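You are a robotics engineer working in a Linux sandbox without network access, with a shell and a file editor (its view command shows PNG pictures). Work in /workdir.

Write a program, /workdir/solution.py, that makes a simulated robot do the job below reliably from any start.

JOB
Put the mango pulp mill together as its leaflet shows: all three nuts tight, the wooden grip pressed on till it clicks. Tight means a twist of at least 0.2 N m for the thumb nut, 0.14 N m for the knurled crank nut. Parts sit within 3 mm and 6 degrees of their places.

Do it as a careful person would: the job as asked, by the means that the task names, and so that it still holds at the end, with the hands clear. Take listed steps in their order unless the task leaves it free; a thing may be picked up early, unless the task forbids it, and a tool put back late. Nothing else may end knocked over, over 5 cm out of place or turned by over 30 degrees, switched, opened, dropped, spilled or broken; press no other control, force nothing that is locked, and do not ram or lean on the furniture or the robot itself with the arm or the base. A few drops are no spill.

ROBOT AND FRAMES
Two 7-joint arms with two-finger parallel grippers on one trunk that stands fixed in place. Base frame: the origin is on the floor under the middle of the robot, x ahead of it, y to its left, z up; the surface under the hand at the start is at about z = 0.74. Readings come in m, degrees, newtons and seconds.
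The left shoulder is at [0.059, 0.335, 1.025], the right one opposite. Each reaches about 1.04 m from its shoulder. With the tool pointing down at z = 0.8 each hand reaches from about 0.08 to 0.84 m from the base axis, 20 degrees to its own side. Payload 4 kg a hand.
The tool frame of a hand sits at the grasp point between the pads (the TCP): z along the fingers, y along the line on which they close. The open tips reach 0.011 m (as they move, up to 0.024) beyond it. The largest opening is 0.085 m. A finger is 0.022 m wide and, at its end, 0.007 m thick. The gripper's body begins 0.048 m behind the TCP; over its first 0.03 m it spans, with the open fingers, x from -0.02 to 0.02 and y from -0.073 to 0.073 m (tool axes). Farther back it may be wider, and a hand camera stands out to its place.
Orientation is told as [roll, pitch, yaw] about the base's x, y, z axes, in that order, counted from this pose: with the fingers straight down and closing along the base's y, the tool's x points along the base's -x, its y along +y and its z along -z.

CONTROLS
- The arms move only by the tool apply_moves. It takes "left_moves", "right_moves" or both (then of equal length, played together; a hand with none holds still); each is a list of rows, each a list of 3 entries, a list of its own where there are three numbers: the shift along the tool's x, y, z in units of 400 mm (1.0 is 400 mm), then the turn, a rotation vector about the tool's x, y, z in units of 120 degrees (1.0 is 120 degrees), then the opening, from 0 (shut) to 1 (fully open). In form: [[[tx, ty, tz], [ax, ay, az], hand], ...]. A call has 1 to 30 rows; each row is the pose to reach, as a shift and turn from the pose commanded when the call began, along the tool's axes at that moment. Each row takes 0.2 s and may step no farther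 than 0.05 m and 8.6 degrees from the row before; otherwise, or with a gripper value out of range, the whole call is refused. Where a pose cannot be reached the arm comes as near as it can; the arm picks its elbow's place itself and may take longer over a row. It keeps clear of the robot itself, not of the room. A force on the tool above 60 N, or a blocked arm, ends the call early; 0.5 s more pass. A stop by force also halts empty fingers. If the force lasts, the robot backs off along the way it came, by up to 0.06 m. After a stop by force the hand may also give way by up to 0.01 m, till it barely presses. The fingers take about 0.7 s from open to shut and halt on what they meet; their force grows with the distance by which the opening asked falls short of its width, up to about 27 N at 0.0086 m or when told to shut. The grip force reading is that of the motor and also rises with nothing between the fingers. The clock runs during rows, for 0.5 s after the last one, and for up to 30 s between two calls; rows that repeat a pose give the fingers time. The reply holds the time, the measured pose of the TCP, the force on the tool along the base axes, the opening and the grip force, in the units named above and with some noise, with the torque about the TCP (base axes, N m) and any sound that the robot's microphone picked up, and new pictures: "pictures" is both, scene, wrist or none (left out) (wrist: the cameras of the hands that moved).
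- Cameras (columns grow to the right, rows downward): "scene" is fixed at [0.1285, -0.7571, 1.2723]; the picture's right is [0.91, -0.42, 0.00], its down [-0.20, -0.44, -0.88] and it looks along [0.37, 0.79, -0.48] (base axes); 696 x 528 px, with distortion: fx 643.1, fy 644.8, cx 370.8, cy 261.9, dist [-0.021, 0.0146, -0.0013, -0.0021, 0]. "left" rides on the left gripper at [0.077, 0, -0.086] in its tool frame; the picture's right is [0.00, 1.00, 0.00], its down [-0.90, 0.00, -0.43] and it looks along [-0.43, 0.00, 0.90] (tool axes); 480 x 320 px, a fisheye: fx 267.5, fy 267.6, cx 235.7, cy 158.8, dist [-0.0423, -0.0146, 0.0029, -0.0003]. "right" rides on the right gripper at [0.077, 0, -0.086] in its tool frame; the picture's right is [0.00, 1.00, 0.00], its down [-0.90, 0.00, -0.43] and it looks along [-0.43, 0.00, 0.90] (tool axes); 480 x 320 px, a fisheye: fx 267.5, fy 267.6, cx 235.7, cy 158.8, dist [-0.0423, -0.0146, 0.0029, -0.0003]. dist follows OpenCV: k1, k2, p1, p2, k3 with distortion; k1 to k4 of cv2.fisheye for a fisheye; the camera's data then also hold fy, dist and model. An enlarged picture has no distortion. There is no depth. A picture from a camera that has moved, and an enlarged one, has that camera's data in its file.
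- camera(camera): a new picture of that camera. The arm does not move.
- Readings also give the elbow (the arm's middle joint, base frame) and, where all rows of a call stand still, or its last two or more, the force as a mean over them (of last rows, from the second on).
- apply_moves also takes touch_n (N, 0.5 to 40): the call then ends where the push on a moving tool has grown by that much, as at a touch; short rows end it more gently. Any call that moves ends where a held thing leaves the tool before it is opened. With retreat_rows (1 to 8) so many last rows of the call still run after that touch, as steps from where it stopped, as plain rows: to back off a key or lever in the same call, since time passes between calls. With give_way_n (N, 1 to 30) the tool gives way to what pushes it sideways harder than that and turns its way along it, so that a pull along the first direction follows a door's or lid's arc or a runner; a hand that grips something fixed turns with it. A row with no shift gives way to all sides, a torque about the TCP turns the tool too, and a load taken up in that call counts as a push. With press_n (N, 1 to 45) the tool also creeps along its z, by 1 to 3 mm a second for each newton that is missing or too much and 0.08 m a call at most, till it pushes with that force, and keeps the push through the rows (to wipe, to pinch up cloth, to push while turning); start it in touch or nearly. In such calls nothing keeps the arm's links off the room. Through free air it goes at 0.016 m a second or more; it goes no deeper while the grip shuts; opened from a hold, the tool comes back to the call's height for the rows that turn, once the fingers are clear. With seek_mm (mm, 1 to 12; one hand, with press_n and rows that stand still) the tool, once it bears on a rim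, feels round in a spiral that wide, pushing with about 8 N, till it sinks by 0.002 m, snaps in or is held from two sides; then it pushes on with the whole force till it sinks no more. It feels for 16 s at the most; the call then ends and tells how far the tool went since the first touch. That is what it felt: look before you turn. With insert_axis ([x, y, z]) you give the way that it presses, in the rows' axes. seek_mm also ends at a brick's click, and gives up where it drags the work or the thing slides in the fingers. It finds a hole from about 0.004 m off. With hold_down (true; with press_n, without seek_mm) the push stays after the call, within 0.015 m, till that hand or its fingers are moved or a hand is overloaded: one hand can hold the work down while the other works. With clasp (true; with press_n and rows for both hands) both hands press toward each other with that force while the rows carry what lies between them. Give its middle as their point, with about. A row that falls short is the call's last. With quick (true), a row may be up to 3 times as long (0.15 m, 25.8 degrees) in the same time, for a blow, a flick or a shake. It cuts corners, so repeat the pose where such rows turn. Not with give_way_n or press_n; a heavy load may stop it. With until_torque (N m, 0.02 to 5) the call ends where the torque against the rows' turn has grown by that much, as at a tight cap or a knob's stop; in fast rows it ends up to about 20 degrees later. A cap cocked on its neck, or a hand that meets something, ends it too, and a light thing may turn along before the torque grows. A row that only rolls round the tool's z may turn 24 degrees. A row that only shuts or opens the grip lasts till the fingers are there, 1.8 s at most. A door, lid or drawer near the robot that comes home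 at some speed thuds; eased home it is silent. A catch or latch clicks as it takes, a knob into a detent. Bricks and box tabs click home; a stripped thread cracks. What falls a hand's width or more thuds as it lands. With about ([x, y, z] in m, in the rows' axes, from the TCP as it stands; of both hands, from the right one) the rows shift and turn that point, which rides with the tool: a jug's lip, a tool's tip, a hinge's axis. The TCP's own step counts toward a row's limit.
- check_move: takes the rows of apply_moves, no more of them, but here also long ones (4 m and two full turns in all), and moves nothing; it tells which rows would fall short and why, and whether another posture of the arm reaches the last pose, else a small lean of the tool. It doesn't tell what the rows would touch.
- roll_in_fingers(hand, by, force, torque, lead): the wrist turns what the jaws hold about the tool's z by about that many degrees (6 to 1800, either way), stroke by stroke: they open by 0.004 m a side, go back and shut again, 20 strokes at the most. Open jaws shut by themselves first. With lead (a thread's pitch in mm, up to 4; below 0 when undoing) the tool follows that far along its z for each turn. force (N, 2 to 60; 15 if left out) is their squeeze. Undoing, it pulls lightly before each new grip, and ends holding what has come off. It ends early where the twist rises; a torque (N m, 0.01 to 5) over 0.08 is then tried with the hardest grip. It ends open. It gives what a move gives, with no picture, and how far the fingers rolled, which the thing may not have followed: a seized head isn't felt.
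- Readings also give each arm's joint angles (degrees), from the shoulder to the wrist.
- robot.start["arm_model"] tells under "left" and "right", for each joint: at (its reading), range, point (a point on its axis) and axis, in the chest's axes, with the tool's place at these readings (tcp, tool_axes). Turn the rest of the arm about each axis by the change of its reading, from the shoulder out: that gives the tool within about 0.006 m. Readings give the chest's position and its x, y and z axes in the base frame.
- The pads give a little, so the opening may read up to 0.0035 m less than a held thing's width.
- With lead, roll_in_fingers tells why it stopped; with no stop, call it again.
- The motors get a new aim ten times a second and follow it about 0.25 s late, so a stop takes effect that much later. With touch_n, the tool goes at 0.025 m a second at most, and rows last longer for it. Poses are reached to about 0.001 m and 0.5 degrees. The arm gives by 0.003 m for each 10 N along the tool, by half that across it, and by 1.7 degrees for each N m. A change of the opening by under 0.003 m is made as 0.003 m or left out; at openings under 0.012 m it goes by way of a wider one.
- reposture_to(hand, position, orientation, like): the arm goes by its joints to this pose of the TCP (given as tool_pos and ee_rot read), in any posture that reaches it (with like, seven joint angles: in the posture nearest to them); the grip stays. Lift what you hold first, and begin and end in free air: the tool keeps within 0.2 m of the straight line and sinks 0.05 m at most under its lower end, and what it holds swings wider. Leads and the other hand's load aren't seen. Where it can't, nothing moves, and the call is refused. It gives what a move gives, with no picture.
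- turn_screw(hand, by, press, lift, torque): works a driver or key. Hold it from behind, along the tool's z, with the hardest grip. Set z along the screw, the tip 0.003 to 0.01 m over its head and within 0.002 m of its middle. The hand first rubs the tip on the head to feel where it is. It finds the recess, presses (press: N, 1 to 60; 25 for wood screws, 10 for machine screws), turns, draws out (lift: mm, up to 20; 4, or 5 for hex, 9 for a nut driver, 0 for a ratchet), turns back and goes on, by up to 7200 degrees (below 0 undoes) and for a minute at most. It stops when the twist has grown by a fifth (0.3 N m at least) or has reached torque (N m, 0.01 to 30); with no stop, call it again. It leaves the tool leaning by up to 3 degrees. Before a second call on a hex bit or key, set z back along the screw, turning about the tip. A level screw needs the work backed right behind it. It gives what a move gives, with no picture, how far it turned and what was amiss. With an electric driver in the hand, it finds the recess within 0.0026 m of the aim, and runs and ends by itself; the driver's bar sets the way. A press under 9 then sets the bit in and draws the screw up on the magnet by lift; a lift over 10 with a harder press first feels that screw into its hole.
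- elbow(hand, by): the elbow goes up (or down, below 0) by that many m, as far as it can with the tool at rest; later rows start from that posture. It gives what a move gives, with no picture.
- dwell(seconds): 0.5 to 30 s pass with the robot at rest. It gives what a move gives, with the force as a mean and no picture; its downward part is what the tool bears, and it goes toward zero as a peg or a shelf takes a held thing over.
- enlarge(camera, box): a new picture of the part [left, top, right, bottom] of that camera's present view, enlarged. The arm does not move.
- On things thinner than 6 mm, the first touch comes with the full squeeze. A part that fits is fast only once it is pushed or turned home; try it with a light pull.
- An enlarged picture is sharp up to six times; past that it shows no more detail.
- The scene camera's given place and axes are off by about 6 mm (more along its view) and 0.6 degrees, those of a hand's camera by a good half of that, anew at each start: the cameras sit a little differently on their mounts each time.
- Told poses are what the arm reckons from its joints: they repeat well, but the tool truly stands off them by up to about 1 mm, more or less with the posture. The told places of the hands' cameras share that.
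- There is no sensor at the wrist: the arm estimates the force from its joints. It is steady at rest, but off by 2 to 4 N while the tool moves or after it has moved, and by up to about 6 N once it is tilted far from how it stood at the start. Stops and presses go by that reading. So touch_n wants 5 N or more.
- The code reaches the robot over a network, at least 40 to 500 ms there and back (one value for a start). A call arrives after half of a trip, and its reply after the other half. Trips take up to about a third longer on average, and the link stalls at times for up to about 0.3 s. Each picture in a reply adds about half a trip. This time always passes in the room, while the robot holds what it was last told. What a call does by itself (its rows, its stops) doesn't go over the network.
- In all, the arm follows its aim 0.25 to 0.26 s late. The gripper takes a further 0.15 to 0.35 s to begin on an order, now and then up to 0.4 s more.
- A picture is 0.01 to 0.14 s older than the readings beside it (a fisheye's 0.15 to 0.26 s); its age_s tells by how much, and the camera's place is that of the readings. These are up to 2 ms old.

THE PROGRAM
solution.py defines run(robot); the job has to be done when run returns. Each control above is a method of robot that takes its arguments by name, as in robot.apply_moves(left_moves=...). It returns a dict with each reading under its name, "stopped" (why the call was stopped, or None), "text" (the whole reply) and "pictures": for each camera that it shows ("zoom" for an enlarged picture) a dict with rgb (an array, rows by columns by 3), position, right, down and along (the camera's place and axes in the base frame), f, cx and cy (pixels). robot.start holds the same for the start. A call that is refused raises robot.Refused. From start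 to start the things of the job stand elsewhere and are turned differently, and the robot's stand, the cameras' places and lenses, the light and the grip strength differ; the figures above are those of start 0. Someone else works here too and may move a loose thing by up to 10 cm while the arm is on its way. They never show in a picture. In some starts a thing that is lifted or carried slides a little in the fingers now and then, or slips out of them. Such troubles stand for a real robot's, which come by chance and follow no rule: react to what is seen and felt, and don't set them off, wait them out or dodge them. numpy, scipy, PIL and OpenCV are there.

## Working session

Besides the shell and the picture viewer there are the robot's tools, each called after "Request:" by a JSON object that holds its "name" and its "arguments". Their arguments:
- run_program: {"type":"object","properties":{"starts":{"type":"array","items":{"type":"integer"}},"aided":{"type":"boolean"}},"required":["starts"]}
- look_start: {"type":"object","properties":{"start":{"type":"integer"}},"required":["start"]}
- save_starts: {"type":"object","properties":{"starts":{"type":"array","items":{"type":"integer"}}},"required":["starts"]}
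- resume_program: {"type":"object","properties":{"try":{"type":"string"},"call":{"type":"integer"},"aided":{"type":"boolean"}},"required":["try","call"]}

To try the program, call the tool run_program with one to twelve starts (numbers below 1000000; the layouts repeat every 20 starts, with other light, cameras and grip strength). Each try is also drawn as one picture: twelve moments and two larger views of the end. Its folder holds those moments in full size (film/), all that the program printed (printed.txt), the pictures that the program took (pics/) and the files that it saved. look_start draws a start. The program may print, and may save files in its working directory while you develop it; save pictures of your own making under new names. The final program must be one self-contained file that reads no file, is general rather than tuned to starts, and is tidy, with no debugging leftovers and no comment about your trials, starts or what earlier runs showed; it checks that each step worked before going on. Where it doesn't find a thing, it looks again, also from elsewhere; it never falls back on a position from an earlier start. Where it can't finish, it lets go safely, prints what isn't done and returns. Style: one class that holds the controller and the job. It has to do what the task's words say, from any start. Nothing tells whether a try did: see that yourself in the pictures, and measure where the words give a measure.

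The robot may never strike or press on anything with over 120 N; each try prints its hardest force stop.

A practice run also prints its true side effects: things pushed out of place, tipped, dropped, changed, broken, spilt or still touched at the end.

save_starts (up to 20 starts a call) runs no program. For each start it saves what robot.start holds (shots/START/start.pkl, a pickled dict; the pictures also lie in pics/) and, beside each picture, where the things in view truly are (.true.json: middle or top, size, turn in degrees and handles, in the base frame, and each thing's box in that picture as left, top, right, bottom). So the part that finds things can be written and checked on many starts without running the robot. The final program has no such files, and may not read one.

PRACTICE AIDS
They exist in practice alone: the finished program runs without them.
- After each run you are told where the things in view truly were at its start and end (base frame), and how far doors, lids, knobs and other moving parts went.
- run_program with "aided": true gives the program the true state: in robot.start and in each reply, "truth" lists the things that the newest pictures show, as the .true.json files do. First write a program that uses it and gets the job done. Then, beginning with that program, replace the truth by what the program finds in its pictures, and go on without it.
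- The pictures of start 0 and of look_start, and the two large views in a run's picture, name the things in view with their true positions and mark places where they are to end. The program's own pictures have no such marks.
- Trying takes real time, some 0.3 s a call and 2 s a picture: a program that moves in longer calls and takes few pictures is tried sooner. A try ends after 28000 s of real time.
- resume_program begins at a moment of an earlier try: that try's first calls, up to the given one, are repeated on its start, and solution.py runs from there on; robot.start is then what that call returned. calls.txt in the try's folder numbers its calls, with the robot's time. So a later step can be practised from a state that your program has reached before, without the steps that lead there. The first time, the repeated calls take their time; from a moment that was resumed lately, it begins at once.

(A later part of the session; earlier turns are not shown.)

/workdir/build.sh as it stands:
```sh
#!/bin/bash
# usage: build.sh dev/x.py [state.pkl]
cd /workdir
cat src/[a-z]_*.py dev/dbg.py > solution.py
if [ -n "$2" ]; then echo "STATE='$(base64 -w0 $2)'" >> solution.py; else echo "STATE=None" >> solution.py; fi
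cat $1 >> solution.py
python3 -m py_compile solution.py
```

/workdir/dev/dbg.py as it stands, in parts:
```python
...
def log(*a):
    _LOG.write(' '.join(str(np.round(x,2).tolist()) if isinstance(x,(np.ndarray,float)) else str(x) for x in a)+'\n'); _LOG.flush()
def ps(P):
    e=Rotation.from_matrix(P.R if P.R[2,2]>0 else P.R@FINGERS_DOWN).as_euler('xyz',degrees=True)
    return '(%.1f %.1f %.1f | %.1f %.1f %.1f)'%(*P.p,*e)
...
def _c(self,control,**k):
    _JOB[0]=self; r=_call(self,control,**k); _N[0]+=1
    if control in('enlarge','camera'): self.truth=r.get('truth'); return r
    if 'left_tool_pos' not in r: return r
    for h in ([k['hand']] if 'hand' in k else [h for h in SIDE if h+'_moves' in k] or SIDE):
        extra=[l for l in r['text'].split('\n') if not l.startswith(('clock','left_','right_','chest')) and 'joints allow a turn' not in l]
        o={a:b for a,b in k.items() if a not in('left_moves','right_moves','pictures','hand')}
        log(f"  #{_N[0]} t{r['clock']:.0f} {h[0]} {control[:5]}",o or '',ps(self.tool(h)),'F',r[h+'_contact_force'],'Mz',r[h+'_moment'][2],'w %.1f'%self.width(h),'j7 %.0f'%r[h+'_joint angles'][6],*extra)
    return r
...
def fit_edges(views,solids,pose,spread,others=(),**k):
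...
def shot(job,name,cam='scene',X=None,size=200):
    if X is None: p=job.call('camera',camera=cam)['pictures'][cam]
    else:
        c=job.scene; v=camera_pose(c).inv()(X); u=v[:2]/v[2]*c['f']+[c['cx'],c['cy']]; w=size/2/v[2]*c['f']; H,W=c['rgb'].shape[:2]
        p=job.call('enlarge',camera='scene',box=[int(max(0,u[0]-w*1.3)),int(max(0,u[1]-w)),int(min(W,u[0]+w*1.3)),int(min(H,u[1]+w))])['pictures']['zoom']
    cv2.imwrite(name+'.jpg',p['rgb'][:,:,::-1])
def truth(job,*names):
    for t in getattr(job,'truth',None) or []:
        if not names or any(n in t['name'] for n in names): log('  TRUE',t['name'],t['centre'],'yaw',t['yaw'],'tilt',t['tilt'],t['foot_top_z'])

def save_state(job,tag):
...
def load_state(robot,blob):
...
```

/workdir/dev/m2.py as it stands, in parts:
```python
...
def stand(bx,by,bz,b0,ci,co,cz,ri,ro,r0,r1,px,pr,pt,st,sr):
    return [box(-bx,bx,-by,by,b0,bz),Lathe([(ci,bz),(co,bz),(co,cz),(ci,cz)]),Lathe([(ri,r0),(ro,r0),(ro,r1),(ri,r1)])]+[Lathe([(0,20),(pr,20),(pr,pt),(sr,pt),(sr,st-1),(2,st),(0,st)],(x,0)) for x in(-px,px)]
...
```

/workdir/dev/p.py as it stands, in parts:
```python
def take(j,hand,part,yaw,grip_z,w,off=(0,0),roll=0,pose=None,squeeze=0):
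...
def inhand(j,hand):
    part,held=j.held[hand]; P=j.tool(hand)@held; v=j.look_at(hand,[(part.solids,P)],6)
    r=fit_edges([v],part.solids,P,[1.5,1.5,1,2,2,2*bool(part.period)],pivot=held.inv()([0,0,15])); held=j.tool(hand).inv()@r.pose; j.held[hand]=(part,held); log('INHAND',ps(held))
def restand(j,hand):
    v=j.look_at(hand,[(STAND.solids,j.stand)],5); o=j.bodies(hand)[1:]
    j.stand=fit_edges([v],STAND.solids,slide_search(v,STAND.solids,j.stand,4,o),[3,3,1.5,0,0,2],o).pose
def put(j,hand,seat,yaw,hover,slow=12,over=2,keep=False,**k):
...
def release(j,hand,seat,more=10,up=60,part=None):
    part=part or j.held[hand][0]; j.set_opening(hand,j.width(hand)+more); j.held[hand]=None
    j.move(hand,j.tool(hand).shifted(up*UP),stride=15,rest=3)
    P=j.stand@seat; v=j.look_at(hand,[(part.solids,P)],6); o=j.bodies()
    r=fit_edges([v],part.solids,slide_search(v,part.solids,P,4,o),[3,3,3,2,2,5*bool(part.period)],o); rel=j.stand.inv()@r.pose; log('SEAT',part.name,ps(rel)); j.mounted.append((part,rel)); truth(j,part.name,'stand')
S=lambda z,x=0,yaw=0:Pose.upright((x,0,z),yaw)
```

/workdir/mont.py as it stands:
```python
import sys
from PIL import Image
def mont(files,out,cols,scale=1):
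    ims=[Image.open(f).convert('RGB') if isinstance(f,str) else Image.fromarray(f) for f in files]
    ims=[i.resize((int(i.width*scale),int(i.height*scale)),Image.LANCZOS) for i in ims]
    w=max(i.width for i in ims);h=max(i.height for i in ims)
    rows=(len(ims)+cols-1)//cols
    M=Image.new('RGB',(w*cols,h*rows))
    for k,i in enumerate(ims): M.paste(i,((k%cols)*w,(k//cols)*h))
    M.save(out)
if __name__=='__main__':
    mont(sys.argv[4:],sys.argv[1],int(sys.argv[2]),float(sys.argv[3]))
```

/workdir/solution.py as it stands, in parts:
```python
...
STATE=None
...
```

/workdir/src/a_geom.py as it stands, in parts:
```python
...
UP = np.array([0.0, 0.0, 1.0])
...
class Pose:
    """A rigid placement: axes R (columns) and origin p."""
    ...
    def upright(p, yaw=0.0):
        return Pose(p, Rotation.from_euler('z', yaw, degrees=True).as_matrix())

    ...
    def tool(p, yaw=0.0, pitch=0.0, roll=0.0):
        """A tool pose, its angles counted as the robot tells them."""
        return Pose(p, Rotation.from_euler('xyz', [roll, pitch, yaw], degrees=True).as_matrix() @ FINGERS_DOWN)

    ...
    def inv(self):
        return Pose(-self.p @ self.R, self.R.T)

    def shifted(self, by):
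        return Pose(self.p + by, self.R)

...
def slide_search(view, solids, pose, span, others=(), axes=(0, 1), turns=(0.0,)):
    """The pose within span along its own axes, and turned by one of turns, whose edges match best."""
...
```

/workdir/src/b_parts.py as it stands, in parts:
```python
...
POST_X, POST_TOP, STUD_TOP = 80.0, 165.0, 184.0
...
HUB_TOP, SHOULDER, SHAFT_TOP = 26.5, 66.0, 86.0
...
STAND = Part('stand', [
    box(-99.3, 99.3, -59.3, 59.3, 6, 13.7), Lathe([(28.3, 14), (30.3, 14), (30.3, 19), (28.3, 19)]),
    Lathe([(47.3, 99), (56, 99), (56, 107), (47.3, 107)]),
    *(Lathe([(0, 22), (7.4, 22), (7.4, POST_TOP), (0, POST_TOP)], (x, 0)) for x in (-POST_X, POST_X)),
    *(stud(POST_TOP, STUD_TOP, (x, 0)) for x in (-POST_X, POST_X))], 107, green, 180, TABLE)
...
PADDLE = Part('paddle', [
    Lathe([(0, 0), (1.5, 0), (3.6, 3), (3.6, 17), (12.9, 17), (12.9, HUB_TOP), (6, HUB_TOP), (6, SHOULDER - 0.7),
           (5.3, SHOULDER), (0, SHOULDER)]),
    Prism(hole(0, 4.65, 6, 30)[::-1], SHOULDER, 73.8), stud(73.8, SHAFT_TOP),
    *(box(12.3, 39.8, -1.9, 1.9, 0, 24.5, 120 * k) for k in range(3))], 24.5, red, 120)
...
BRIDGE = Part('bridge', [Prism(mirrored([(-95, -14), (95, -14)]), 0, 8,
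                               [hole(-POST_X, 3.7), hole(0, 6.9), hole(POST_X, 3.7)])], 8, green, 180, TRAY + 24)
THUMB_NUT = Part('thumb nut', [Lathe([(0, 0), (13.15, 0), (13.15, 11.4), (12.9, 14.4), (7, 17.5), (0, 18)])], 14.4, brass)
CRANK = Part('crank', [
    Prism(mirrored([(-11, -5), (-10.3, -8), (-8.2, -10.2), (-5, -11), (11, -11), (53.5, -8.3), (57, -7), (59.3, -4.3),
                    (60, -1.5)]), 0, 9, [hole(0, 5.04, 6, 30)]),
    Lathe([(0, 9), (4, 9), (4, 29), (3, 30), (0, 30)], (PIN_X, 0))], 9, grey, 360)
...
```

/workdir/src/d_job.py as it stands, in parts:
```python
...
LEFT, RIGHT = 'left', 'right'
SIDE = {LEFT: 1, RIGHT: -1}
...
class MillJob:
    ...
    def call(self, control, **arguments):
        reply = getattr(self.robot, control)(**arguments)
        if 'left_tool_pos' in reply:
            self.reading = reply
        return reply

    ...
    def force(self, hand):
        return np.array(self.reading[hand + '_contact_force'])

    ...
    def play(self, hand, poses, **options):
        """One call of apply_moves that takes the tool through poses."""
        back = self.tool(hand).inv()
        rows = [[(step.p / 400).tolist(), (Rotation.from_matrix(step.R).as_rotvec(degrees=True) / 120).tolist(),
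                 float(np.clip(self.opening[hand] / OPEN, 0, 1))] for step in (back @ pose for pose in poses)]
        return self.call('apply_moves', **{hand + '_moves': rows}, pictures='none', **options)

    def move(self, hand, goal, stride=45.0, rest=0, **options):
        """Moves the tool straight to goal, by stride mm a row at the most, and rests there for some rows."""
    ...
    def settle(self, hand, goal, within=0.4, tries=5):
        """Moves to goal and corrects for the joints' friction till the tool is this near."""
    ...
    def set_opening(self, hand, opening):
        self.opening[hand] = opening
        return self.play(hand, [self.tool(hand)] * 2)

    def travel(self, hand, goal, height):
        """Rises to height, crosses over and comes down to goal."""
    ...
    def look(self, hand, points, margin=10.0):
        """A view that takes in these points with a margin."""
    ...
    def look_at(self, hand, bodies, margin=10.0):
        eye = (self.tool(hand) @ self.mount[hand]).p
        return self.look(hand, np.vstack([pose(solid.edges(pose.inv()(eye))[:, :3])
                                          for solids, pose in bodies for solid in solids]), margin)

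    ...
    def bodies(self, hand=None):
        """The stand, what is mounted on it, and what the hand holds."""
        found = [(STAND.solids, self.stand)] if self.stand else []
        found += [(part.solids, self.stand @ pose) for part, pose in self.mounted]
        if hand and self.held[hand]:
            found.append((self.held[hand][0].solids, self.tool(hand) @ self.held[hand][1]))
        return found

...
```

```bash
cd /workdir; cut -c1-220 runs/008_start0/log.txt; python3 mont.py v/a.png 6 0.66 runs/008_start0/fit*.jpg runs/008_start0/s_*.jpg
```

```text
  #113 t182 l apply  (401.7 350.5 1089.7 | -0.1 0.0 9.8) F [-1.0, 0.4, 0.5] Mz 0.13 w 85.1 j7 174
  #114 t184 l apply  (399.9 290.0 1089.9 | -0.1 0.0 9.9) F [-1.0, 0.6, 0.2] Mz 0.06 w 85.1 j7 164
  #116 t186 r apply  (399.6 -290.3 1089.9 | -0.0 -0.2 -9.9) F [-3.7, 1.1, -0.1] Mz 0.15 w 85.1 j7 146
  #118 t188 r apply  (400.0 -289.6 1089.9 | 0.2 0.3 -9.9) F [-0.6, 0.5, 0.4] Mz 0.14 w 85.1 j7 146
  FIT1 sleeve (510.8 -180.6 743.4 | 0.0 0.0 0.0) d [0.16, 0.23, -0.55] sup 0.97 n 144
  #121 t190 r apply  (511.7 -181.1 999.8 | -0.5 -0.3 -30.2) F [-1.0, 0.2, 0.6] Mz 0.08 w 42.5 j7 107
  #122 t193 r apply  (510.9 -179.4 811.1 | 0.4 0.0 -29.8) F [-0.6, -1.5, -2.6] Mz -0.01 w 42.5 j7 98
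  FIT2 sleeve (511.4 -181.6 743.6 | 0.0 0.0 0.0) d [-0.11, 0.07, 0.1] sup 0.93 n 141
  #124 t195 r apply  (510.9 -181.6 796.2 | -0.1 0.0 -30.3) F [-1.3, 0.2, -1.2] Mz 0.04 w 42.5 j7 96
  #125 t197 r apply {'touch_n': 10} (511.3 -181.7 777.7 | -0.1 -0.0 -29.8) F [-0.4, -0.3, 0.8] Mz 0.12 w 42.5 j7 96
  #126 t198 r apply  (511.4 -181.8 778.0 | -0.1 -0.1 -29.8) F [-0.3, -0.4, 1.0] Mz 0.12 w 22.0 j7 96
HELD sleeve (0.1 0.2 34.4 | -0.1 0.0 -29.8)
  #127 t200 r apply  (511.9 -181.5 816.7 | -0.0 0.3 -30.2) F [-2.2, -2.2, -0.6] Mz -0.06 w 22.0 j7 98
  FIT3 sleeve (511.6 -181.2 782.8 | 0.4 0.2 -0.4) d [-0.09, -0.08, 0.5] sup 0.94 n 94
INHAND (0.2 0.1 33.9 | -0.2 -0.1 -29.8)
  #129 t203 r apply  (511.4 -182.3 1009.4 | -0.0 0.3 -30.2) F [-1.6, 0.5, -0.1] Mz -0.07 w 22.0 j7 108
  #130 t205 r apply  (505.4 -12.2 1008.0 | 0.1 0.0 -50.0) F [-1.3, -0.5, -1.0] Mz 0.11 w 22.0 j7 76
  #131 t207 r apply  (505.4 -13.2 988.8 | -0.5 -0.2 -49.9) F [-1.6, -1.7, 0.4] Mz 0.14 w 22.0 j7 75
  FIT4 stand (506.4 -12.4 740.2 | 0.0 0.0 -7.2) d [0.17, 0.53, 0.55] sup 0.79 n 307
  FIT5 sleeve (505.2 -13.3 954.9 | -0.3 -0.0 -20.1) d [0.0, 0.02, 0.03] sup 0.96 n 93
INHAND (0.2 0.1 33.9 | -0.3 -0.1 -29.8)
GOAL (506.5 -12.5 914.5 | -0.3 -0.0 -50.0)
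  #134 t210 r apply  (506.2 -12.3 976.7 | -0.1 0.0 -49.9) F [-1.1, -1.3, -1.2] Mz 0.07 w 22.0 j7 74
  #135 t215 r apply {'touch_n': 7} (506.2 -12.3 952.8 | -0.1 0.0 -49.9) F [-1.7, -1.8, -0.1] Mz 0.04 w 22.0 j7 74
  #136 t220 r apply {'touch_n': 7} (506.5 -12.7 929.0 | 0.0 0.0 -49.9) F [-2.0, -0.9, -0.5] Mz 0.12 w 22.0 j7 73
  #137 t223 r apply {'touch_n': 7} (507.0 -12.8 914.9 | -0.6 0.2 -49.9) F [-1.2, -2.3, 3.6] Mz 0.1 w 22.0 j7 73
END [0.45, -0.32, 0.42]
  #138 t224 r apply  (506.1 -12.4 912.0 | -0.6 0.2 -50.4) F [0.3, -0.9, -1.6] Mz 0.12 w 31.7 j7 72
  #139 t227 r apply  (506.6 -11.9 992.1 | -0.6 0.2 -50.4) F [-1.3, -1.8, 0.5] Mz -0.01 w 31.7 j7 75
  FIT6 sleeve (506.7 -12.3 881.0 | 0.3 -0.1 -7.2) d [-0.21, 0.2, 0.47] sup 0.88 n 119
SEAT sleeve (0.3 0.2 140.9 | 0.3 -0.1 -0.0)
  TRUE pulp mill stand [0.506, -0.012, 0.832] yaw -7.0 tilt 0 [0.74, 0.924]
  TRUE shaft sleeve [0.506, -0.012, 0.892] yaw -113.0 tilt 0 [0.881, 0.904]
STATE 140 sleeve
  #141 t229 r apply  (506.2 -12.4 1090.3 | -0.5 0.3 -50.4) F [-1.9, -1.1, -0.2] Mz 0.07 w 31.7 j7 79
  #142 t232 r apply  (400.9 -290.0 1091.0 | -0.1 -0.2 -9.7) F [-0.9, -0.8, 1.0] Mz 0.1 w 31.7 j7 150
  FIT7 bridge (582.9 -268.3 767.7 | 0.0 0.0 88.1) d [0.28, 0.24, -0.25] sup 0.95 n 216
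  #145 t249 r apply  (513.1 -276.6 1034.7 | -0.1 -0.2 -169.9) F [0.1, -0.4, 0.2] Mz 0.08 w 47.5 j7 -6
  #146 t253 r apply  (582.4 -267.9 1000.2 | 0.3 0.0 90.2) F [0.7, -1.7, -0.2] Mz 0.2 w 47.5 j7 -98
  #147 t255 r apply  (584.2 -269.5 820.1 | -0.1 0.3 90.4) F [-1.7, -0.5, 0.2] Mz 0.08 w 47.5 j7 -98
  FIT8 bridge (582.6 -268.9 767.9 | 0.0 0.0 88.1) d [-0.29, -0.1, 0.17] sup 0.97 n 186
  #149 t258 r apply  (582.7 -269.0 805.5 | -0.4 -0.1 89.8) F [-1.1, 0.1, -0.6] Mz 0.08 w 47.5 j7 -99
  #150 t259 r apply  (582.7 -268.7 804.7 | 0.3 0.1 89.8) F [-1.0, -0.3, -0.8] Mz 0.04 w 47.5 j7 -99
  #151 t260 r apply {'touch_n': 10} (582.8 -268.4 792.6 | 0.1 -0.4 90.3) F [-1.8, 0.2, -0.8] Mz -0.02 w 47.5 j7 -98
  #152 t261 r apply  (582.4 -269.2 792.7 | -0.1 0.3 89.8) F [-0.9, -0.1, -3.0] Mz 0.01 w 47.5 j7 -99
  #153 t263 r apply  (582.4 -269.2 792.7 | -0.2 0.3 89.8) F [-0.7, 0.2, -2.6] Mz 0.01 w 27.9 j7 -99
HELD bridge (-0.4 -0.1 24.8 | -0.2 -0.3 1.7)
  #154 t265 r apply  (582.5 -268.6 832.1 | 0.2 0.1 89.8) F [-3.0, -1.4, -2.7] Mz 0.06 w 27.9 j7 -99
  FIT9 bridge (582.5 -268.5 807.6 | 0.5 -0.2 90.2) d [-0.08, -0.33, 0.32] sup 0.95 n 161
INHAND (-0.1 -0.0 24.5 | -0.3 -0.3 -0.4)
  #156 t267 r apply  (581.7 -269.5 1000.0 | 0.2 0.1 89.8) F [-1.5, -0.3, -1.3] Mz -0.07 w 27.9 j7 -98
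  #157 t273 r apply  (536.2 -112.7 999.7 | 0.2 0.4 -110.3) F [-0.9, -1.8, -1.8] Mz 0.02 w 27.9 j7 27
  #158 t276 r apply  (506.5 -12.6 999.2 | -0.0 0.5 -7.9) F [0.0, 0.3, -1.1] Mz 0.07 w 27.9 j7 110
  #159 t278 r apply  (505.9 -12.5 975.4 | -0.2 0.1 -7.3) F [1.0, 0.0, -1.1] Mz 0.12 w 27.9 j7 109
  FIT10 stand (506.3 -12.3 741.6 | 0.0 0.0 -7.1) d [-0.04, 0.06, 1.41] sup 0.73 n 120
  FIT11 bridge (505.9 -12.6 950.9 | 0.3 -0.1 -6.9) d [-0.01, 0.04, -0.01] sup 0.96 n 160
INHAND (-0.1 -0.0 24.5 | -0.5 -0.2 -0.4)
GOAL (506.4 -12.1 931.0 | -0.5 0.2 -7.4)
  #162 t282 r apply  (505.8 -12.0 953.0 | -0.7 0.2 -7.3) F [-1.1, 1.9, 0.2] Mz 0.03 w 27.9 j7 108
  #163 t283 r apply  (507.0 -12.4 952.6 | -0.7 0.2 -7.3) F [-1.0, 1.1, -1.1] Mz 0.01 w 27.9 j7 108
  #164 t284 r apply  (507.0 -12.4 952.6 | -0.7 0.2 -7.3) F [-1.0, 1.2, -1.0] Mz 0.0 w 27.9 j7 108
  #165 t285 r apply  (505.9 -11.5 953.1 | -0.2 0.1 -7.7) F [-1.8, 0.4, -2.7] Mz 0.06 w 27.9 j7 107
  #166 t286 r apply  (506.1 -11.8 953.4 | -0.7 0.3 -7.7) F [-0.3, -0.2, -0.8] Mz 0.05 w 27.9 j7 107
  #167 t291 r apply {'touch_n': 7} (506.6 -12.2 930.0 | -0.6 0.5 -7.3) F [-0.3, -0.2, -1.0] Mz 0.04 w 27.9 j7 107
  #168 t292 r apply {'touch_n': 7} (506.3 -12.3 929.6 | -0.2 0.2 -7.3) F [-0.7, 1.0, 1.0] Mz 0.09 w 27.9 j7 107
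END [-0.09, -0.2, -1.43]
  #170 t294 r apply  (506.4 -12.4 928.3 | -0.4 0.2 -7.3) F [-0.4, -1.9, -1.4] Mz 0.06 w 37.6 j7 107
  #171 t296 r apply  (506.4 -12.3 998.6 | -0.4 0.2 -7.3) F [-0.7, -1.8, -0.3] Mz -0.04 w 37.6 j7 110
  FIT12 bridge (506.4 -12.3 905.1 | 0.4 0.1 -7.0) d [-0.48, 0.06, -1.47] sup 0.90 n 146
SEAT bridge (0.0 0.0 163.5 | 0.4 0.1 0.1)
  TRUE pulp mill stand [0.506, -0.012, 0.832] yaw -7.0 tilt 0 [0.74, 0.924]
  TRUE mill bridge [0.506, -0.012, 0.909] yaw 173.0 tilt 0 [0.905, 0.913]
STATE 172 bridge
  #173 t298 r apply  (506.3 -12.5 1089.9 | -0.3 0.2 -7.3) F [-1.6, -0.1, -1.6] Mz 0.1 w 37.6 j7 115
  #174 t302 r apply  (399.9 -290.1 1089.8 | -0.1 -0.1 -9.7) F [-0.1, -1.7, 0.3] Mz -0.04 w 37.6 j7 134
  FIT13 thumb nut (391.1 -181.5 743.3 | 0.0 0.0 0.0) d [0.0, 0.02, -0.71] sup 0.77 n 100
  #177 t304 r apply  (391.0 -180.8 1000.0 | -0.1 -0.2 -30.3) F [-1.2, -0.5, 0.4] Mz -0.02 w 46.9 j7 98
  #178 t307 r apply  (391.0 -180.9 806.4 | -0.0 0.3 -30.2) F [-1.6, -0.4, 0.0] Mz 0.07 w 46.9 j7 79
  FIT14 thumb nut (391.3 -182.5 743.7 | 0.0 0.0 0.0) d [-0.11, 0.1, 0.46] sup 0.89 n 97
  #180 t309 r apply  (391.6 -182.3 790.9 | -0.0 -0.2 -29.7) F [-2.2, -0.7, -1.2] Mz -0.01 w 46.9 j7 76
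  #181 t310 r apply {'touch_n': 10} (390.3 -182.6 771.0 | -0.1 0.4 -30.3) F [-1.7, -1.0, -2.3] Mz 0.09 w 46.9 j7 74
  #182 t312 r apply  (391.4 -182.0 771.1 | 0.0 -0.2 -29.8) F [-1.4, -0.3, -1.0] Mz 0.05 w 46.9 j7 74
  #183 t313 r apply  (391.4 -182.0 771.1 | 0.0 -0.1 -29.8) F [-1.4, -0.3, -1.0] Mz 0.04 w 46.9 j7 74
  #184 t314 r apply  (391.2 -183.0 771.1 | -0.0 -0.2 -30.3) F [-0.3, -1.0, -1.1] Mz 0.09 w 46.9 j7 73
  #185 t315 r apply  (391.5 -182.5 771.2 | 0.3 0.3 -29.9) F [-0.6, -0.5, -1.2] Mz -0.01 w 46.9 j7 74
  #186 t317 r apply  (391.4 -182.5 771.2 | -0.2 0.3 -29.9) F [-0.1, 0.7, 0.6] Mz 0.06 w 46.9 j7 74
  #187 t318 r apply  (391.7 -182.5 772.3 | -0.1 -0.1 -29.9) F [-1.2, -0.8, 3.1] Mz -0.04 w 26.8 j7 74
HELD thumb nut (0.4 -0.1 28.6 | -0.1 0.0 -29.9)
  #188 t320 r apply  (390.9 -182.3 810.7 | -0.1 -0.1 -29.9) F [-0.7, -0.8, -0.1] Mz 0.02 w 26.8 j7 79
  FIT15 thumb nut (390.5 -182.1 782.3 | -0.1 0.2 -0.0) d [-0.03, 0.15, 0.16] sup 0.94 n 66
INHAND (0.5 0.0 28.4 | -0.0 0.2 -29.9)
  #190 t323 r apply  (391.3 -183.7 1005.1 | -0.1 0.0 -29.9) F [-2.4, -0.7, -1.3] Mz -0.14 w 26.8 j7 99
  #191 t325 r apply  (427.4 -2.2 1004.6 | 0.4 0.0 -60.2) F [1.1, -0.2, -1.8] Mz 0.02 w 26.8 j7 56
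  #192 t327 r apply  (427.7 -3.0 969.1 | -0.1 -0.3 -60.3) F [-1.0, -1.5, -1.4] Mz 0.08 w 26.8 j7 54
  FIT16 stand (506.1 -11.3 742.0 | 0.0 0.0 -7.0) d [-0.33, 0.22, 0.39] sup 0.81 n 299
  FIT17 thumb nut (427.5 -2.6 940.8 | -0.2 -0.2 -30.4) d [-0.03, 0.08, 0.13] sup 0.95 n 66
INHAND (0.6 0.0 28.3 | 0.0 -0.0 -29.9)
GOAL (427.0 -2.1 954.2 | -0.0 0.0 -60.0)
  #195 t330 r apply  (427.1 -1.8 958.9 | 0.0 0.1 -59.7) F [-0.5, -1.6, -1.1] Mz -0.04 w 26.8 j7 54
  #196 t332 r apply {'touch_n': 7} (427.3 -3.1 947.5 | -0.1 0.1 -60.2) F [-1.9, -1.2, -3.6] Mz 0.05 w 26.8 j7 53
END [0.32, -1.03, -6.71]
STATE 196 nut_on
  #198 t356 r roll_ {'by': 360, 'lead': 1.0, 'torque': 0.25} (426.9 -2.7 947.3 | 0.0 -0.2 119.9) F [0.1, 0.2, -0.5] Mz 0.01 w 39.2 j7 -92 fingers rolled: 360.0 strokes: 3
  TRUE pulp mill stand [0.506, -0.012, 0.832] yaw -7.0 tilt 0 [0.74, 0.924]
  TRUE thumb nut [0.426, -0.002, 0.927] yaw -123.0 tilt 0 [0.918, 0.936]
  TRUE thumb nut [0.388, -0.252, 0.753] yaw -92.0 tilt 0 [0.744, 0.762]
  TRUE knurled crank nut [0.385, -0.332, 0.752] yaw -92.0 tilt 0 [0.744, 0.761]
```

View /workdir/v/a.png

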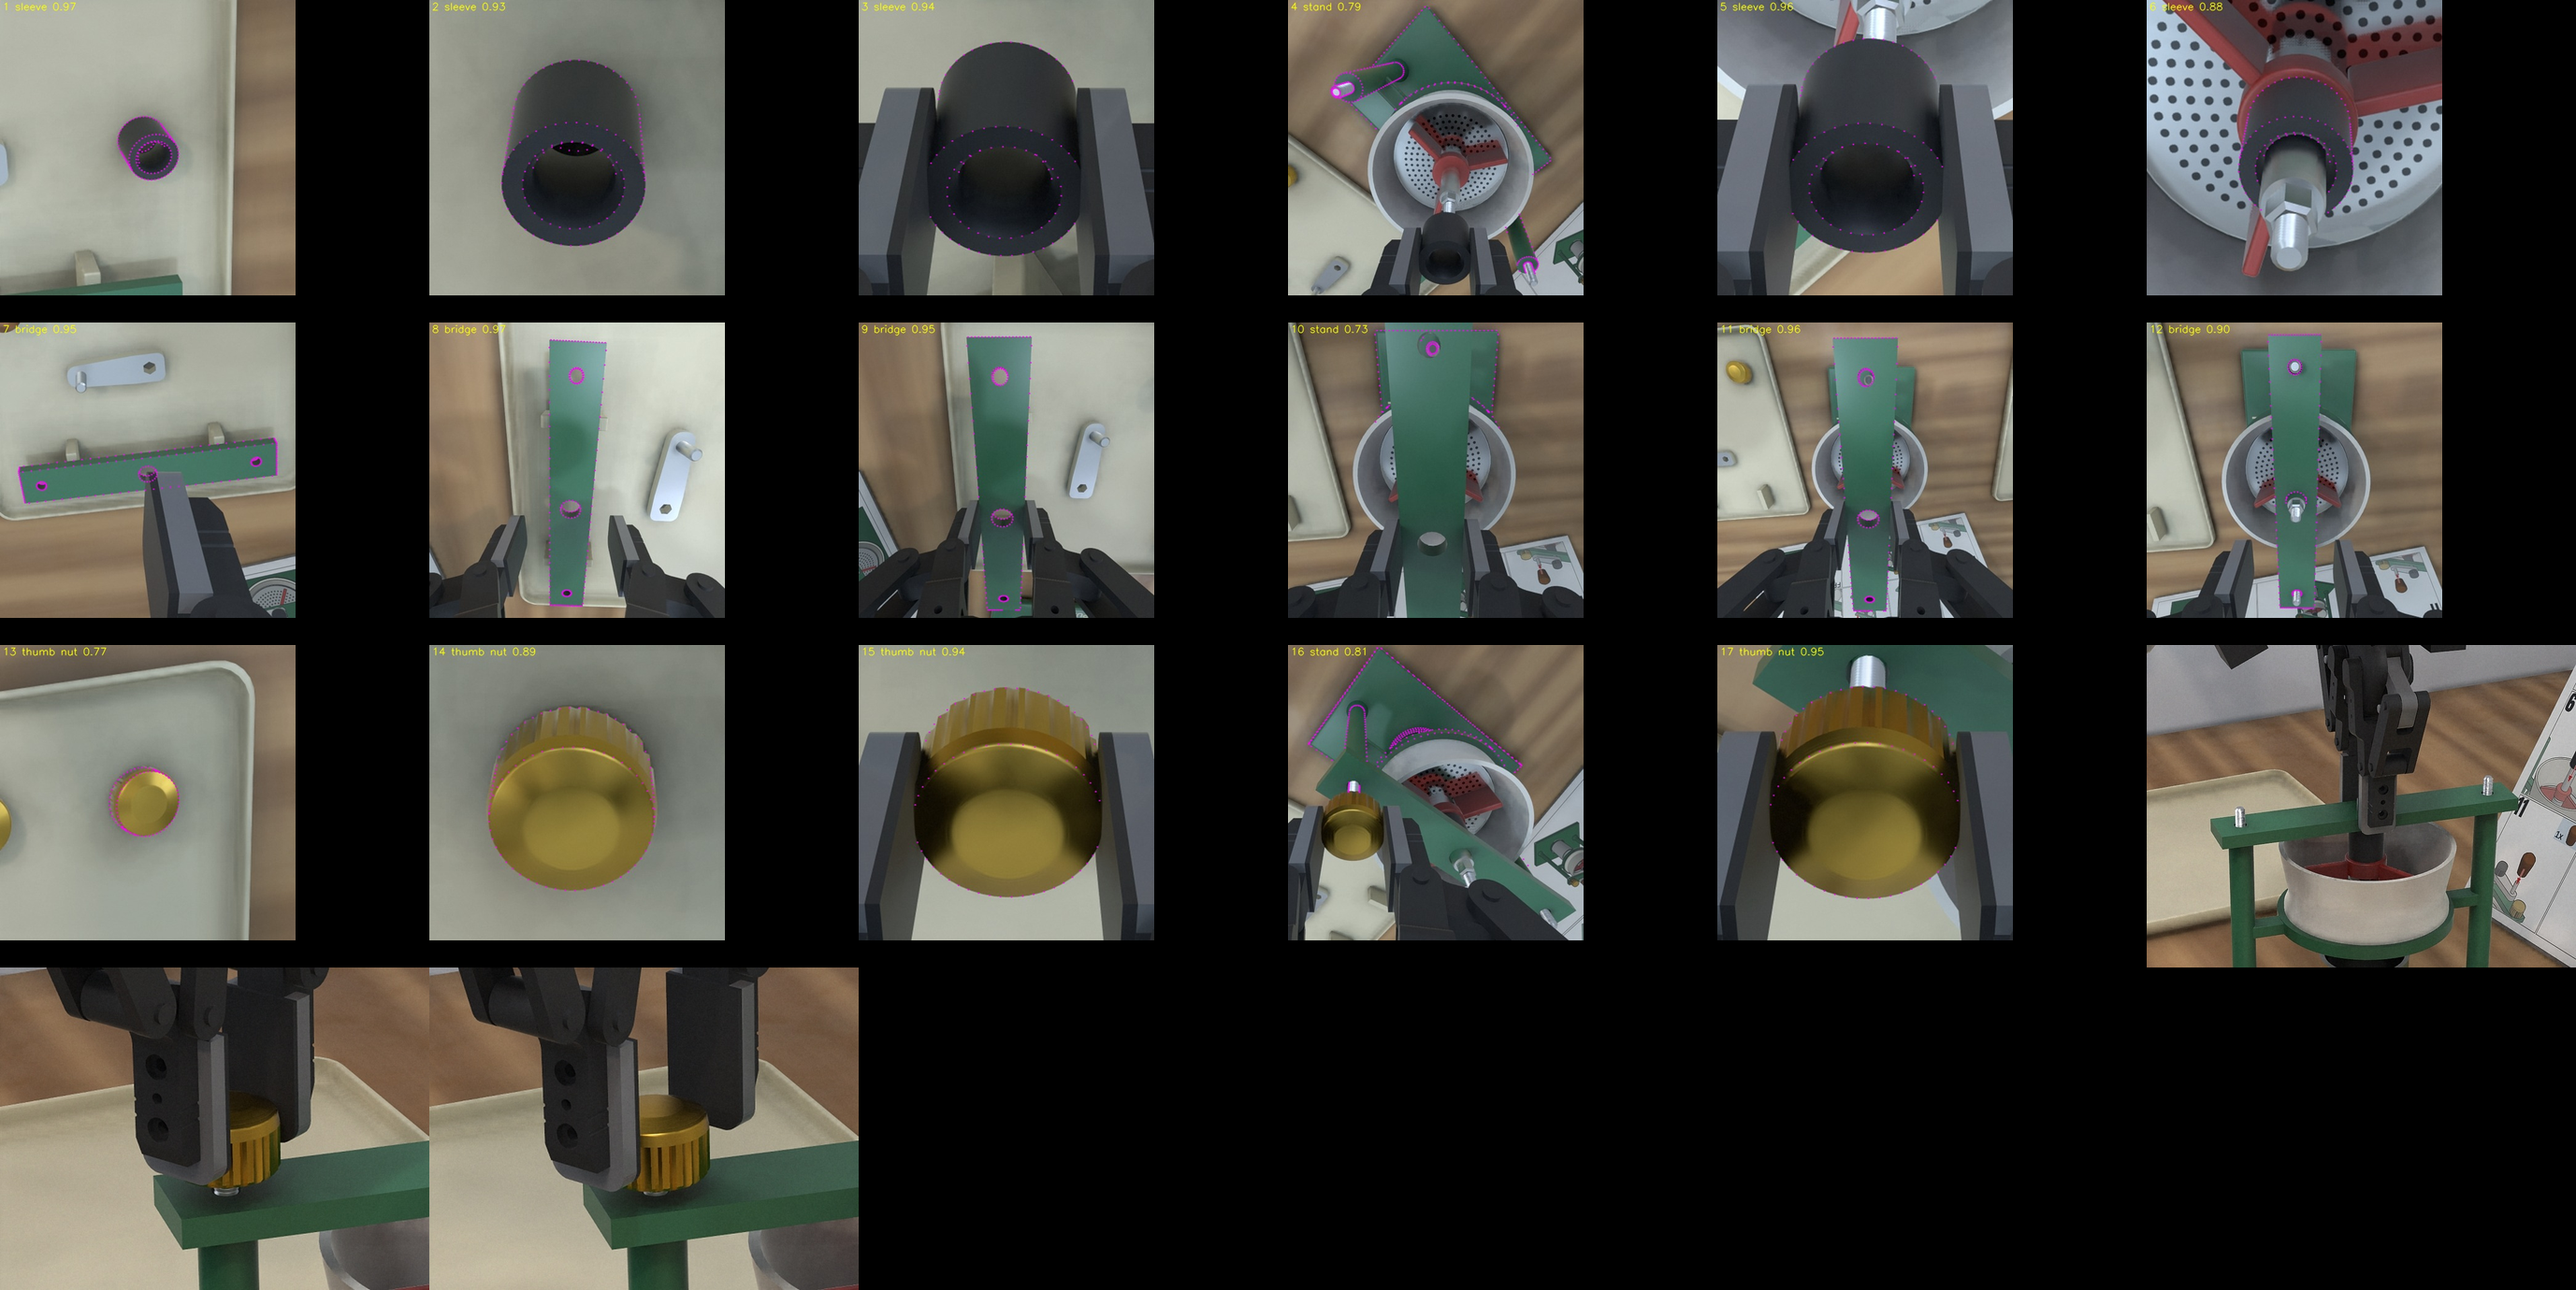

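```bash
cd /workdir; cat > dev/x3.py <<'E'
def run(robot):
    j=load_state(robot,STATE); seat=S(STUD_TOP,-POST_X); j.stand.p[2]=740
    j.call('dwell',seconds=0.5); truth(j,'thumb')
    for k in range(3):
        j.move(RIGHT,j.tool(RIGHT).shifted(-4*UP),stride=0.8,touch_n=7); r=j.call('dwell',seconds=0.5); 
        if j.force(RIGHT)[2]>3: break
    inhand(j,RIGHT)
    for k in range(4):
        r=j.call('roll_in_fingers',hand=RIGHT,by=720,lead=1.0,torque=0.26); print(r['stopped'],'|',r['text'].split('chest axes')[1].split('\n',1)[1], [k for k in r if not k.startswith(('left','right'))])
        shot(j,f's_nut{k}',X=(j.stand@seat).p,size=80); truth(j,'thumb','stand')
        if r['fingers rolled']<700: break
    save_state(j,'nut1')
E
cat dev/p.py dev/x3.py > /tmp/x.py; ./build.sh /tmp/x.py runs/008_start0/state_0196_nut_on.pkl; tail -4 runs/008_start0/calls.txt
```

```text
196 332.5 s apply_moves
197 332.6 s enlarge
198 355.8 s roll_in_fingers
199 355.9 s enlarge
```

Request:
{"name": "resume_program", "arguments": {"try": "008_start0", "call": 196, "aided": true}}

```text
start 0: the program ran to its end; ended at 529 s after 16 calls; force stops 0; side effects: none; picture: runs/009_start0/film.png
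truly, at the start (base frame, m): pulp mill stand middle [0.506, -0.012, 0.832], turned -7.0 degrees; pulp cup middle [0.417, 0.249, 0.773], turned -90.0 degrees; mill hopper middle [0.572, 0.374, 0.779], turned -90.0 degrees; sieve disc middle [0.427, 0.374, 0.752], turned -90.0 degrees; mill paddle middle [0.547, 0.241, 0.787], turned -90.0 degrees; shaft sleeve middle [0.51, -0.181, 0.755], turned -92.0 degrees; mill bridge middle [0.582, -0.269, 0.772], turned -92.0 degrees; mill crank middle [0.507, -0.28, 0.759], turned -92.0 degrees; thumb nut middle [0.39, -0.182, 0.753], turned -92.0 degrees; thumb nut middle [0.388, -0.252, 0.753], turned -92.0 degrees; knurled crank nut middle [0.385, -0.332, 0.752], turned -92.0 degrees; crank grip middle [0.444, -0.349, 0.761], turned -92.0 degrees; mill bowl tray middle [0.502, 0.319, 0.747], turned -90.0 degrees; mill crank tray middle [0.482, -0.265, 0.754], turned -92.0 degrees; pulp mill leaflet middle [0.791, -0.051, 0.873], turned -83.0 degrees
truly, at the end (base frame, m): pulp mill stand middle [0.506, -0.012, 0.832], turned -7.0 degrees; pulp cup middle [0.505, -0.013, 0.783], turned -82.0 degrees; mill hopper middle [0.506, -0.013, 0.854], turned -83.0 degrees; sieve disc middle [0.506, -0.012, 0.858], turned -82.0 degrees; mill paddle middle [0.509, -0.02, 0.896], turned -67.0 degrees; shaft sleeve middle [0.506, -0.012, 0.892], turned -113.0 degrees; mill bridge middle [0.506, -0.012, 0.909], turned 173.0 degrees; mill crank middle [0.507, -0.28, 0.759], turned -92.0 degrees; thumb nut middle [0.426, -0.002, 0.922], turned -125.0 degrees; thumb nut middle [0.388, -0.252, 0.753], turned -92.0 degrees; knurled crank nut middle [0.385, -0.332, 0.752], turned -92.0 degrees; crank grip middle [0.444, -0.349,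 0.761], turned -92.0 degrees; mill crank tray middle [0.482, -0.265, 0.754], turned -92.0 degrees; mill bowl tray middle [0.502, 0.319, 0.747], turned -90.0 degrees; pulp mill leaflet middle [0.791, -0.051, 0.873], turned -83.0 degrees
None | fingers rolled: 720.0
strokes: 5 ['stopped', 'text', 'clock', 'chest position', 'chest axes', 'fingers rolled', 'strokes', 'truth', 'pictures']
None | fingers rolled: 720.0
strokes: 6 ['stopped', 'text', 'clock', 'chest position', 'chest axes', 'fingers rolled', 'strokes', 'truth', 'pictures']
None | fingers rolled: 720.0
strokes: 6 ['stopped', 'text', 'clock', 'chest position', 'chest axes', 'fingers rolled', 'strokes', 'truth', 'pictures']
the twist at the wrist rose to the torque asked for | fingers rolled: 2.0
strokes: 2
stopped: the twist at the wrist rose to the torque asked for ['stopped', 'text', 'clock', 'chest position', 'chest axes', 'fingers rolled', 'strokes', 'truth', 'pictures']
```

```bash
cd /workdir; d=$(ls -d runs/* | tail -1); cut -c1-320 $d/log.txt; python3 mont.py v/a.png 4 0.6 $d/fit*.jpg $d/s_*.jpg
```

```text
  #197 t334 l dwell {'seconds': 0.5} (399.8 290.0 1089.7 | -0.1 0.0 9.8) F [-0.8, 0.6, 1.0] Mz 0.13 w 85.1 j7 164
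  #197 t334 r dwell {'seconds': 0.5} (427.3 -3.1 947.6 | -0.1 0.1 -60.2) F [-2.0, -1.9, -4.3] Mz 0.07 w 26.8 j7 53
  #198 t336 r apply {'touch_n': 7} (427.2 -3.1 947.5 | -0.0 0.1 -60.2) F [-2.0, -1.0, -1.8] Mz 0.09 w 26.8 j7 53 stopped in row 6 (right hand): the force on the tool changed by as much as was asked; the commanded pose now lies on the row's line, as far along as the tool got
  #199 t337 l dwell {'seconds': 0.5} (399.8 290.0 1089.7 | -0.1 0.0 9.8) F [-0.8, 0.7, 1.0] Mz 0.13 w 85.1 j7 164
  #199 t337 r dwell {'seconds': 0.5} (427.2 -3.1 947.5 | -0.0 0.1 -60.2) F [-1.9, -0.8, -1.7] Mz 0.09 w 26.8 j7 53
  #200 t339 r apply {'touch_n': 7} (427.2 -3.1 947.5 | -0.0 0.1 -60.2) F [-1.8, -0.6, -1.5] Mz 0.07 w 26.8 j7 53 stopped in row 6 (right hand): the force on the tool changed by as much as was asked; the commanded pose now lies on the row's line, as far along as the tool got
  #201 t340 l dwell {'seconds': 0.5} (399.8 290.1 1089.7 | -0.1 0.0 9.8) F [-0.7, 0.6, 1.0] Mz 0.12 w 85.1 j7 164
  #201 t340 r dwell {'seconds': 0.5} (427.2 -3.2 947.5 | -0.0 0.1 -60.2) F [-1.9, -0.6, -1.9] Mz 0.1 w 26.8 j7 53
  #202 t342 r apply {'touch_n': 7} (427.2 -3.2 947.5 | -0.0 0.1 -60.2) F [-1.8, -0.5, -1.5] Mz 0.08 w 26.8 j7 53 stopped in row 6 (right hand): the force on the tool changed by as much as was asked; the commanded pose now lies on the row's line, as far along as the tool got
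  #203 t343 l dwell {'seconds': 0.5} (399.8 290.1 1089.7 | -0.1 0.0 9.8) F [-0.7, 0.6, 1.1] Mz 0.12 w 85.1 j7 164
  #203 t343 r dwell {'seconds': 0.5} (427.2 -3.2 947.5 | -0.0 0.1 -60.2) F [-1.8, -0.6, -1.8] Mz 0.07 w 26.8 j7 53
  FIT18 thumb nut (427.0 -2.7 919.2 | 0.1 0.1 -30.3) d [0.06, -0.08, -0.03] sup 0.94 n 66
INHAND (0.5 0.0 28.3 | -0.1 -0.0 -29.9)
  #205 t394 r roll_ {'by': 720, 'lead': 1.0, 'torque': 0.26} (426.5 -2.1 945.9 | 0.2 -0.5 120.2) F [-1.3, -1.5, -0.6] Mz -0.01 w 39.2 j7 -91 fingers rolled: 720.0 strokes: 5
  TRUE pulp mill stand [0.506, -0.012, 0.832] yaw -7.0 tilt 0 [0.74, 0.924]
  TRUE thumb nut [0.426, -0.002, 0.926] yaw -123.0 tilt 0 [0.917, 0.935]
  TRUE thumb nut [0.388, -0.252, 0.753] yaw -92.0 tilt 0 [0.744, 0.762]
  #207 t455 r roll_ {'by': 720, 'lead': 1.0, 'torque': 0.26} (426.8 -2.4 944.4 | -0.1 -0.6 119.7) F [-1.1, -2.0, -0.9] Mz -0.07 w 39.2 j7 -92 fingers rolled: 720.0 strokes: 6
  TRUE pulp mill stand [0.506, -0.012, 0.832] yaw -7.0 tilt 0 [0.74, 0.924]
  TRUE thumb nut [0.426, -0.002, 0.924] yaw -123.0 tilt 0 [0.915, 0.933]
  TRUE thumb nut [0.388, -0.252, 0.753] yaw -92.0 tilt 0 [0.744, 0.762]
  #209 t516 r roll_ {'by': 720, 'lead': 1.0, 'torque': 0.26} (426.9 -2.4 942.9 | 0.3 -0.9 119.7) F [-1.5, -0.5, 0.2] Mz 0.0 w 39.2 j7 -92 fingers rolled: 720.0 strokes: 6
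  TRUE pulp mill stand [0.506, -0.012, 0.832] yaw -7.0 tilt 0 [0.74, 0.924]
  TRUE thumb nut [0.426, -0.002, 0.922] yaw -122.0 tilt 0 [0.913, 0.931]
  TRUE thumb nut [0.388, -0.252, 0.753] yaw -92.0 tilt 0 [0.744, 0.762]
  #211 t528 r roll_ {'by': 720, 'lead': 1.0, 'torque': 0.26} (427.0 -2.4 942.9 | 0.3 -1.1 118.4) F [-0.1, -1.5, -1.1] Mz -0.12 w 39.2 j7 -93 fingers rolled: 2.0 strokes: 2 stopped: the twist at the wrist rose to the torque asked for
  TRUE pulp mill stand [0.506, -0.012, 0.832] yaw -7.0 tilt 0 [0.74, 0.924]
  TRUE thumb nut [0.426, -0.002, 0.922] yaw -125.0 tilt 0 [0.913, 0.931]
  TRUE thumb nut [0.388, -0.252, 0.753] yaw -92.0 tilt 0 [0.744, 0.762]
STATE 212 nut1
```

```bash
cd /workdir; python3 - <<'E'
s=open('dev/p.py').read()
s=s.replace("j.stand=fit_edges([v],STAND.solids,slide_search(v,STAND.solids,j.stand,4,o),[3,3,1.5,0,0,2],o).pose","j.stand.p[2]=740; j.stand=fit_edges([v],STAND.solids,slide_search(v,STAND.solids,j.stand,4,o),[3,3,0.1,0,0,2],o).pose")
s+='''
def screw(j,hand,torque,n=6):
    for k in range(n):
        r=j.call('roll_in_fingers',hand=hand,by=720,lead=1.0,torque=torque); truth(j,'nut','crank')
        if r['stopped']: break
'''
open('dev/p.py','w').write(s)
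s=open('dev/dbg.py').read()
s=s.replace("for h in ([k['hand']] if 'hand' in k else [h for h in SIDE if h+'_moves' in k] or SIDE):","if r.get('truth'): self.truth=r['truth']\n    for h in ([k['hand']] if 'hand' in k else [h for h in SIDE if h+'_moves' in k] or [RIGHT]):")
s=s.replace("""o={a:b for a,b""","""extra=[l.replace('the force on the tool changed by as much as was asked; the commanded pose now lies on the row\\'s line, as far along as the tool got','TOUCH') for l in extra]
        o={a:b for a,b""")
open('dev/dbg.py','w').write(s)
E
cat > dev/x4.py <<'E'
def run(robot):
    j=load_state(robot,STATE); j.held[RIGHT]=None; j.opening[RIGHT]=40; j.mounted.append((THUMB_NUT,S(173,-POST_X))); j.mounted[5]=(BRIDGE,S(165))
    take(j,RIGHT,THUMB_NUT,-30,3,26.3); seat=S(179.2,POST_X); put(j,RIGHT,seat,-60,25,slow=8,over=3)
    g=j.tool(RIGHT); t0=time.time()
    for k in range(8):
        j.opening[RIGHT]=0; j.set_opening(RIGHT,0)
        T=Pose.tool(g.p-[0,0,0.72*(k+1)],-290)
        n=11; r=j.play(RIGHT,[Pose.tool(j.tool(RIGHT).p+(T.p-j.tool(RIGHT).p)*(i+1)/n,-30-260*(i+1)/n) if k else Pose.tool(g.p,-60-230*(i+1)/n) for i in range(n)],until_torque=0.25); truth(j,'thumb')
        j.set_opening(RIGHT,36)
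        if r['stopped']: break
        j.play(RIGHT,[Pose.tool(T.p,-290+260*(i+1)/n) for i in range(n)])
    r=j.call('roll_in_fingers',hand=RIGHT,by=60,lead=1.0,torque=0.3); truth(j,'thumb','stand')
    if not r['stopped']: screw(j,RIGHT,0.3)
    j.opening[RIGHT]=40; release(j,RIGHT,S(173,POST_X),0,50); save_state(j,'nut2')
    take(j,RIGHT,CRANK,-90,1.5,22,off=(2,0)); save_state(j,'crank_held')
    held=j.held[RIGHT][1]; seat=S(180,0,120)
    j.travel(RIGHT,(j.stand@seat@held.inv()).shifted(45*UP),1020); restand(j,RIGHT)
    P=j.stand@j.mounted[3][1]; o=[b for b in j.bodies(RIGHT) if b[0] is not PADDLE.solids]
    v1=j.look_at(RIGHT,[(PADDLE.solids,P)],5); v2=j.look(RIGHT,P([[0,0,60],[0,0,86]]),10)
    P=fit_edges([v1],PADDLE.solids,P,[.5,.5,.5,1,1,5],o).pose
    P=fit_edges([v1,v2],PADDLE.solids,P,[.5,.5,.5,1,1,5],o).pose
    inhand(j,RIGHT); held=j.held[RIGHT][1]
    g=Pose.upright(P([0,0,SHOULDER]),P.yaw+180)@held.inv(); log('GOAL',ps(g)); j.g=g
    j.settle(RIGHT,g.shifted(24*UP)); save_state(j,'crank_over')
    j.move(RIGHT,g.shifted(-2*UP),stride=1.2,touch_n=7); log('END',j.tool(RIGHT).p-g.p); shot(j,'s_cr',X=j.stand([0,0,185]),size=90); truth(j,'crank','paddle')
    save_state(j,'crank_down')
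E
cat dev/p.py dev/x4.py > /tmp/x.py; ./build.sh /tmp/x.py runs/009_start0/state_0212_nut1.pkl; tail -1 runs/009_start0/calls.txt
cat > last.sh <<'E'
#!/bin/bash
cd /workdir; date; d=$(ls -d runs/* | tail -1); cut -c1-${1:-260} $d/log.txt; python3 mont.py v/a.png ${2:-5} ${3:-0.6} $(ls $d/fit*.jpg $d/s_*.jpg 2>/dev/null)
E
chmod +x last.sh
```

```text
212 528.7 s enlarge
```

Request:
{"name": "resume_program", "arguments": {"try": "009_start0", "call": 212, "aided": true}}

```text
start 0: the program crashed; ended at 587 s after 29 calls; force stops 0; side effects: none; picture: runs/010_start0/film.png
truly, at the start (base frame, m): pulp mill stand middle [0.506, -0.012, 0.832], turned -7.0 degrees; pulp cup middle [0.417, 0.249, 0.773], turned -90.0 degrees; mill hopper middle [0.572, 0.374, 0.779], turned -90.0 degrees; sieve disc middle [0.427, 0.374, 0.752], turned -90.0 degrees; mill paddle middle [0.547, 0.241, 0.787], turned -90.0 degrees; shaft sleeve middle [0.51, -0.181, 0.755], turned -92.0 degrees; mill bridge middle [0.582, -0.269, 0.772], turned -92.0 degrees; mill crank middle [0.507, -0.28, 0.759], turned -92.0 degrees; thumb nut middle [0.39, -0.182, 0.753], turned -92.0 degrees; thumb nut middle [0.388, -0.252, 0.753], turned -92.0 degrees; knurled crank nut middle [0.385, -0.332, 0.752], turned -92.0 degrees; crank grip middle [0.444, -0.349, 0.761], turned -92.0 degrees; mill bowl tray middle [0.502, 0.319, 0.747], turned -90.0 degrees; mill crank tray middle [0.482, -0.265, 0.754], turned -92.0 degrees; pulp mill leaflet middle [0.791, -0.051, 0.873], turned -83.0 degrees
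truly, at the end (base frame, m): pulp mill stand middle [0.506, -0.012, 0.832], turned -7.0 degrees; pulp cup middle [0.505, -0.012, 0.783], turned -82.0 degrees; mill hopper middle [0.506, -0.013, 0.854], turned -83.0 degrees; sieve disc middle [0.506, -0.012, 0.858], turned -82.0 degrees; mill paddle middle [0.509, -0.02, 0.896], turned -67.0 degrees; shaft sleeve middle [0.506, -0.012, 0.892], turned -113.0 degrees; mill bridge middle [0.506, -0.012, 0.909], turned 173.0 degrees; mill crank middle [0.507, -0.28, 0.759], turned -92.0 degrees; thumb nut middle [0.426, -0.002, 0.922], turned -125.0 degrees; thumb nut middle [0.585, -0.022, 0.926], turned 105.0 degrees; knurled crank nut middle [0.385, -0.332, 0.752], turned -92.0 degrees; crank grip middle [0.444, -0.349, 0.761], turned -92.0 degrees; pulp mill leaflet middle [0.791, -0.051, 0.873], turned -83.0 degrees; mill crank tray middle [0.482, -0.265, 0.754], turned -92.0 degrees; mill bowl tray middle [0.502, 0.319, 0.747], turned -90.0 degrees
Traceback (most recent call last):
  File "solution.py", line 815, in run
    j.play(RIGHT,[Pose.tool(T.p,-290+260*(i+1)/n) for i in range(n)])
    ~~~~~~^^^^^^^^^^^^^^^^^^^^^^^^^^^^^^^^^^^^^^^^^^^^^^^^^^^^^^^^^^^
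  File "solution.py", line 567, in play
    return self.call('apply_moves', **{hand + '_moves': rows}, pictures='none', **options)
           ~~~~~~~~~^^^^^^^^^^^^^^^^^^^^^^^^^^^^^^^^^^^^^^^^^^^^^^^^^^^^^^^^^^^^^^^^^^^^^^
  File "solution.py", line 704, in _c
    _JOB[0]=self; r=_call(self,control,**k); _N[0]+=1
                    ~~~~~^^^^^^^^^^^^^^^^^^
  File "solution.py", line 541, in call
    reply = getattr(self.robot, control)(**arguments)
Refused: row 1 steps farther than a row can; nothing moved
```

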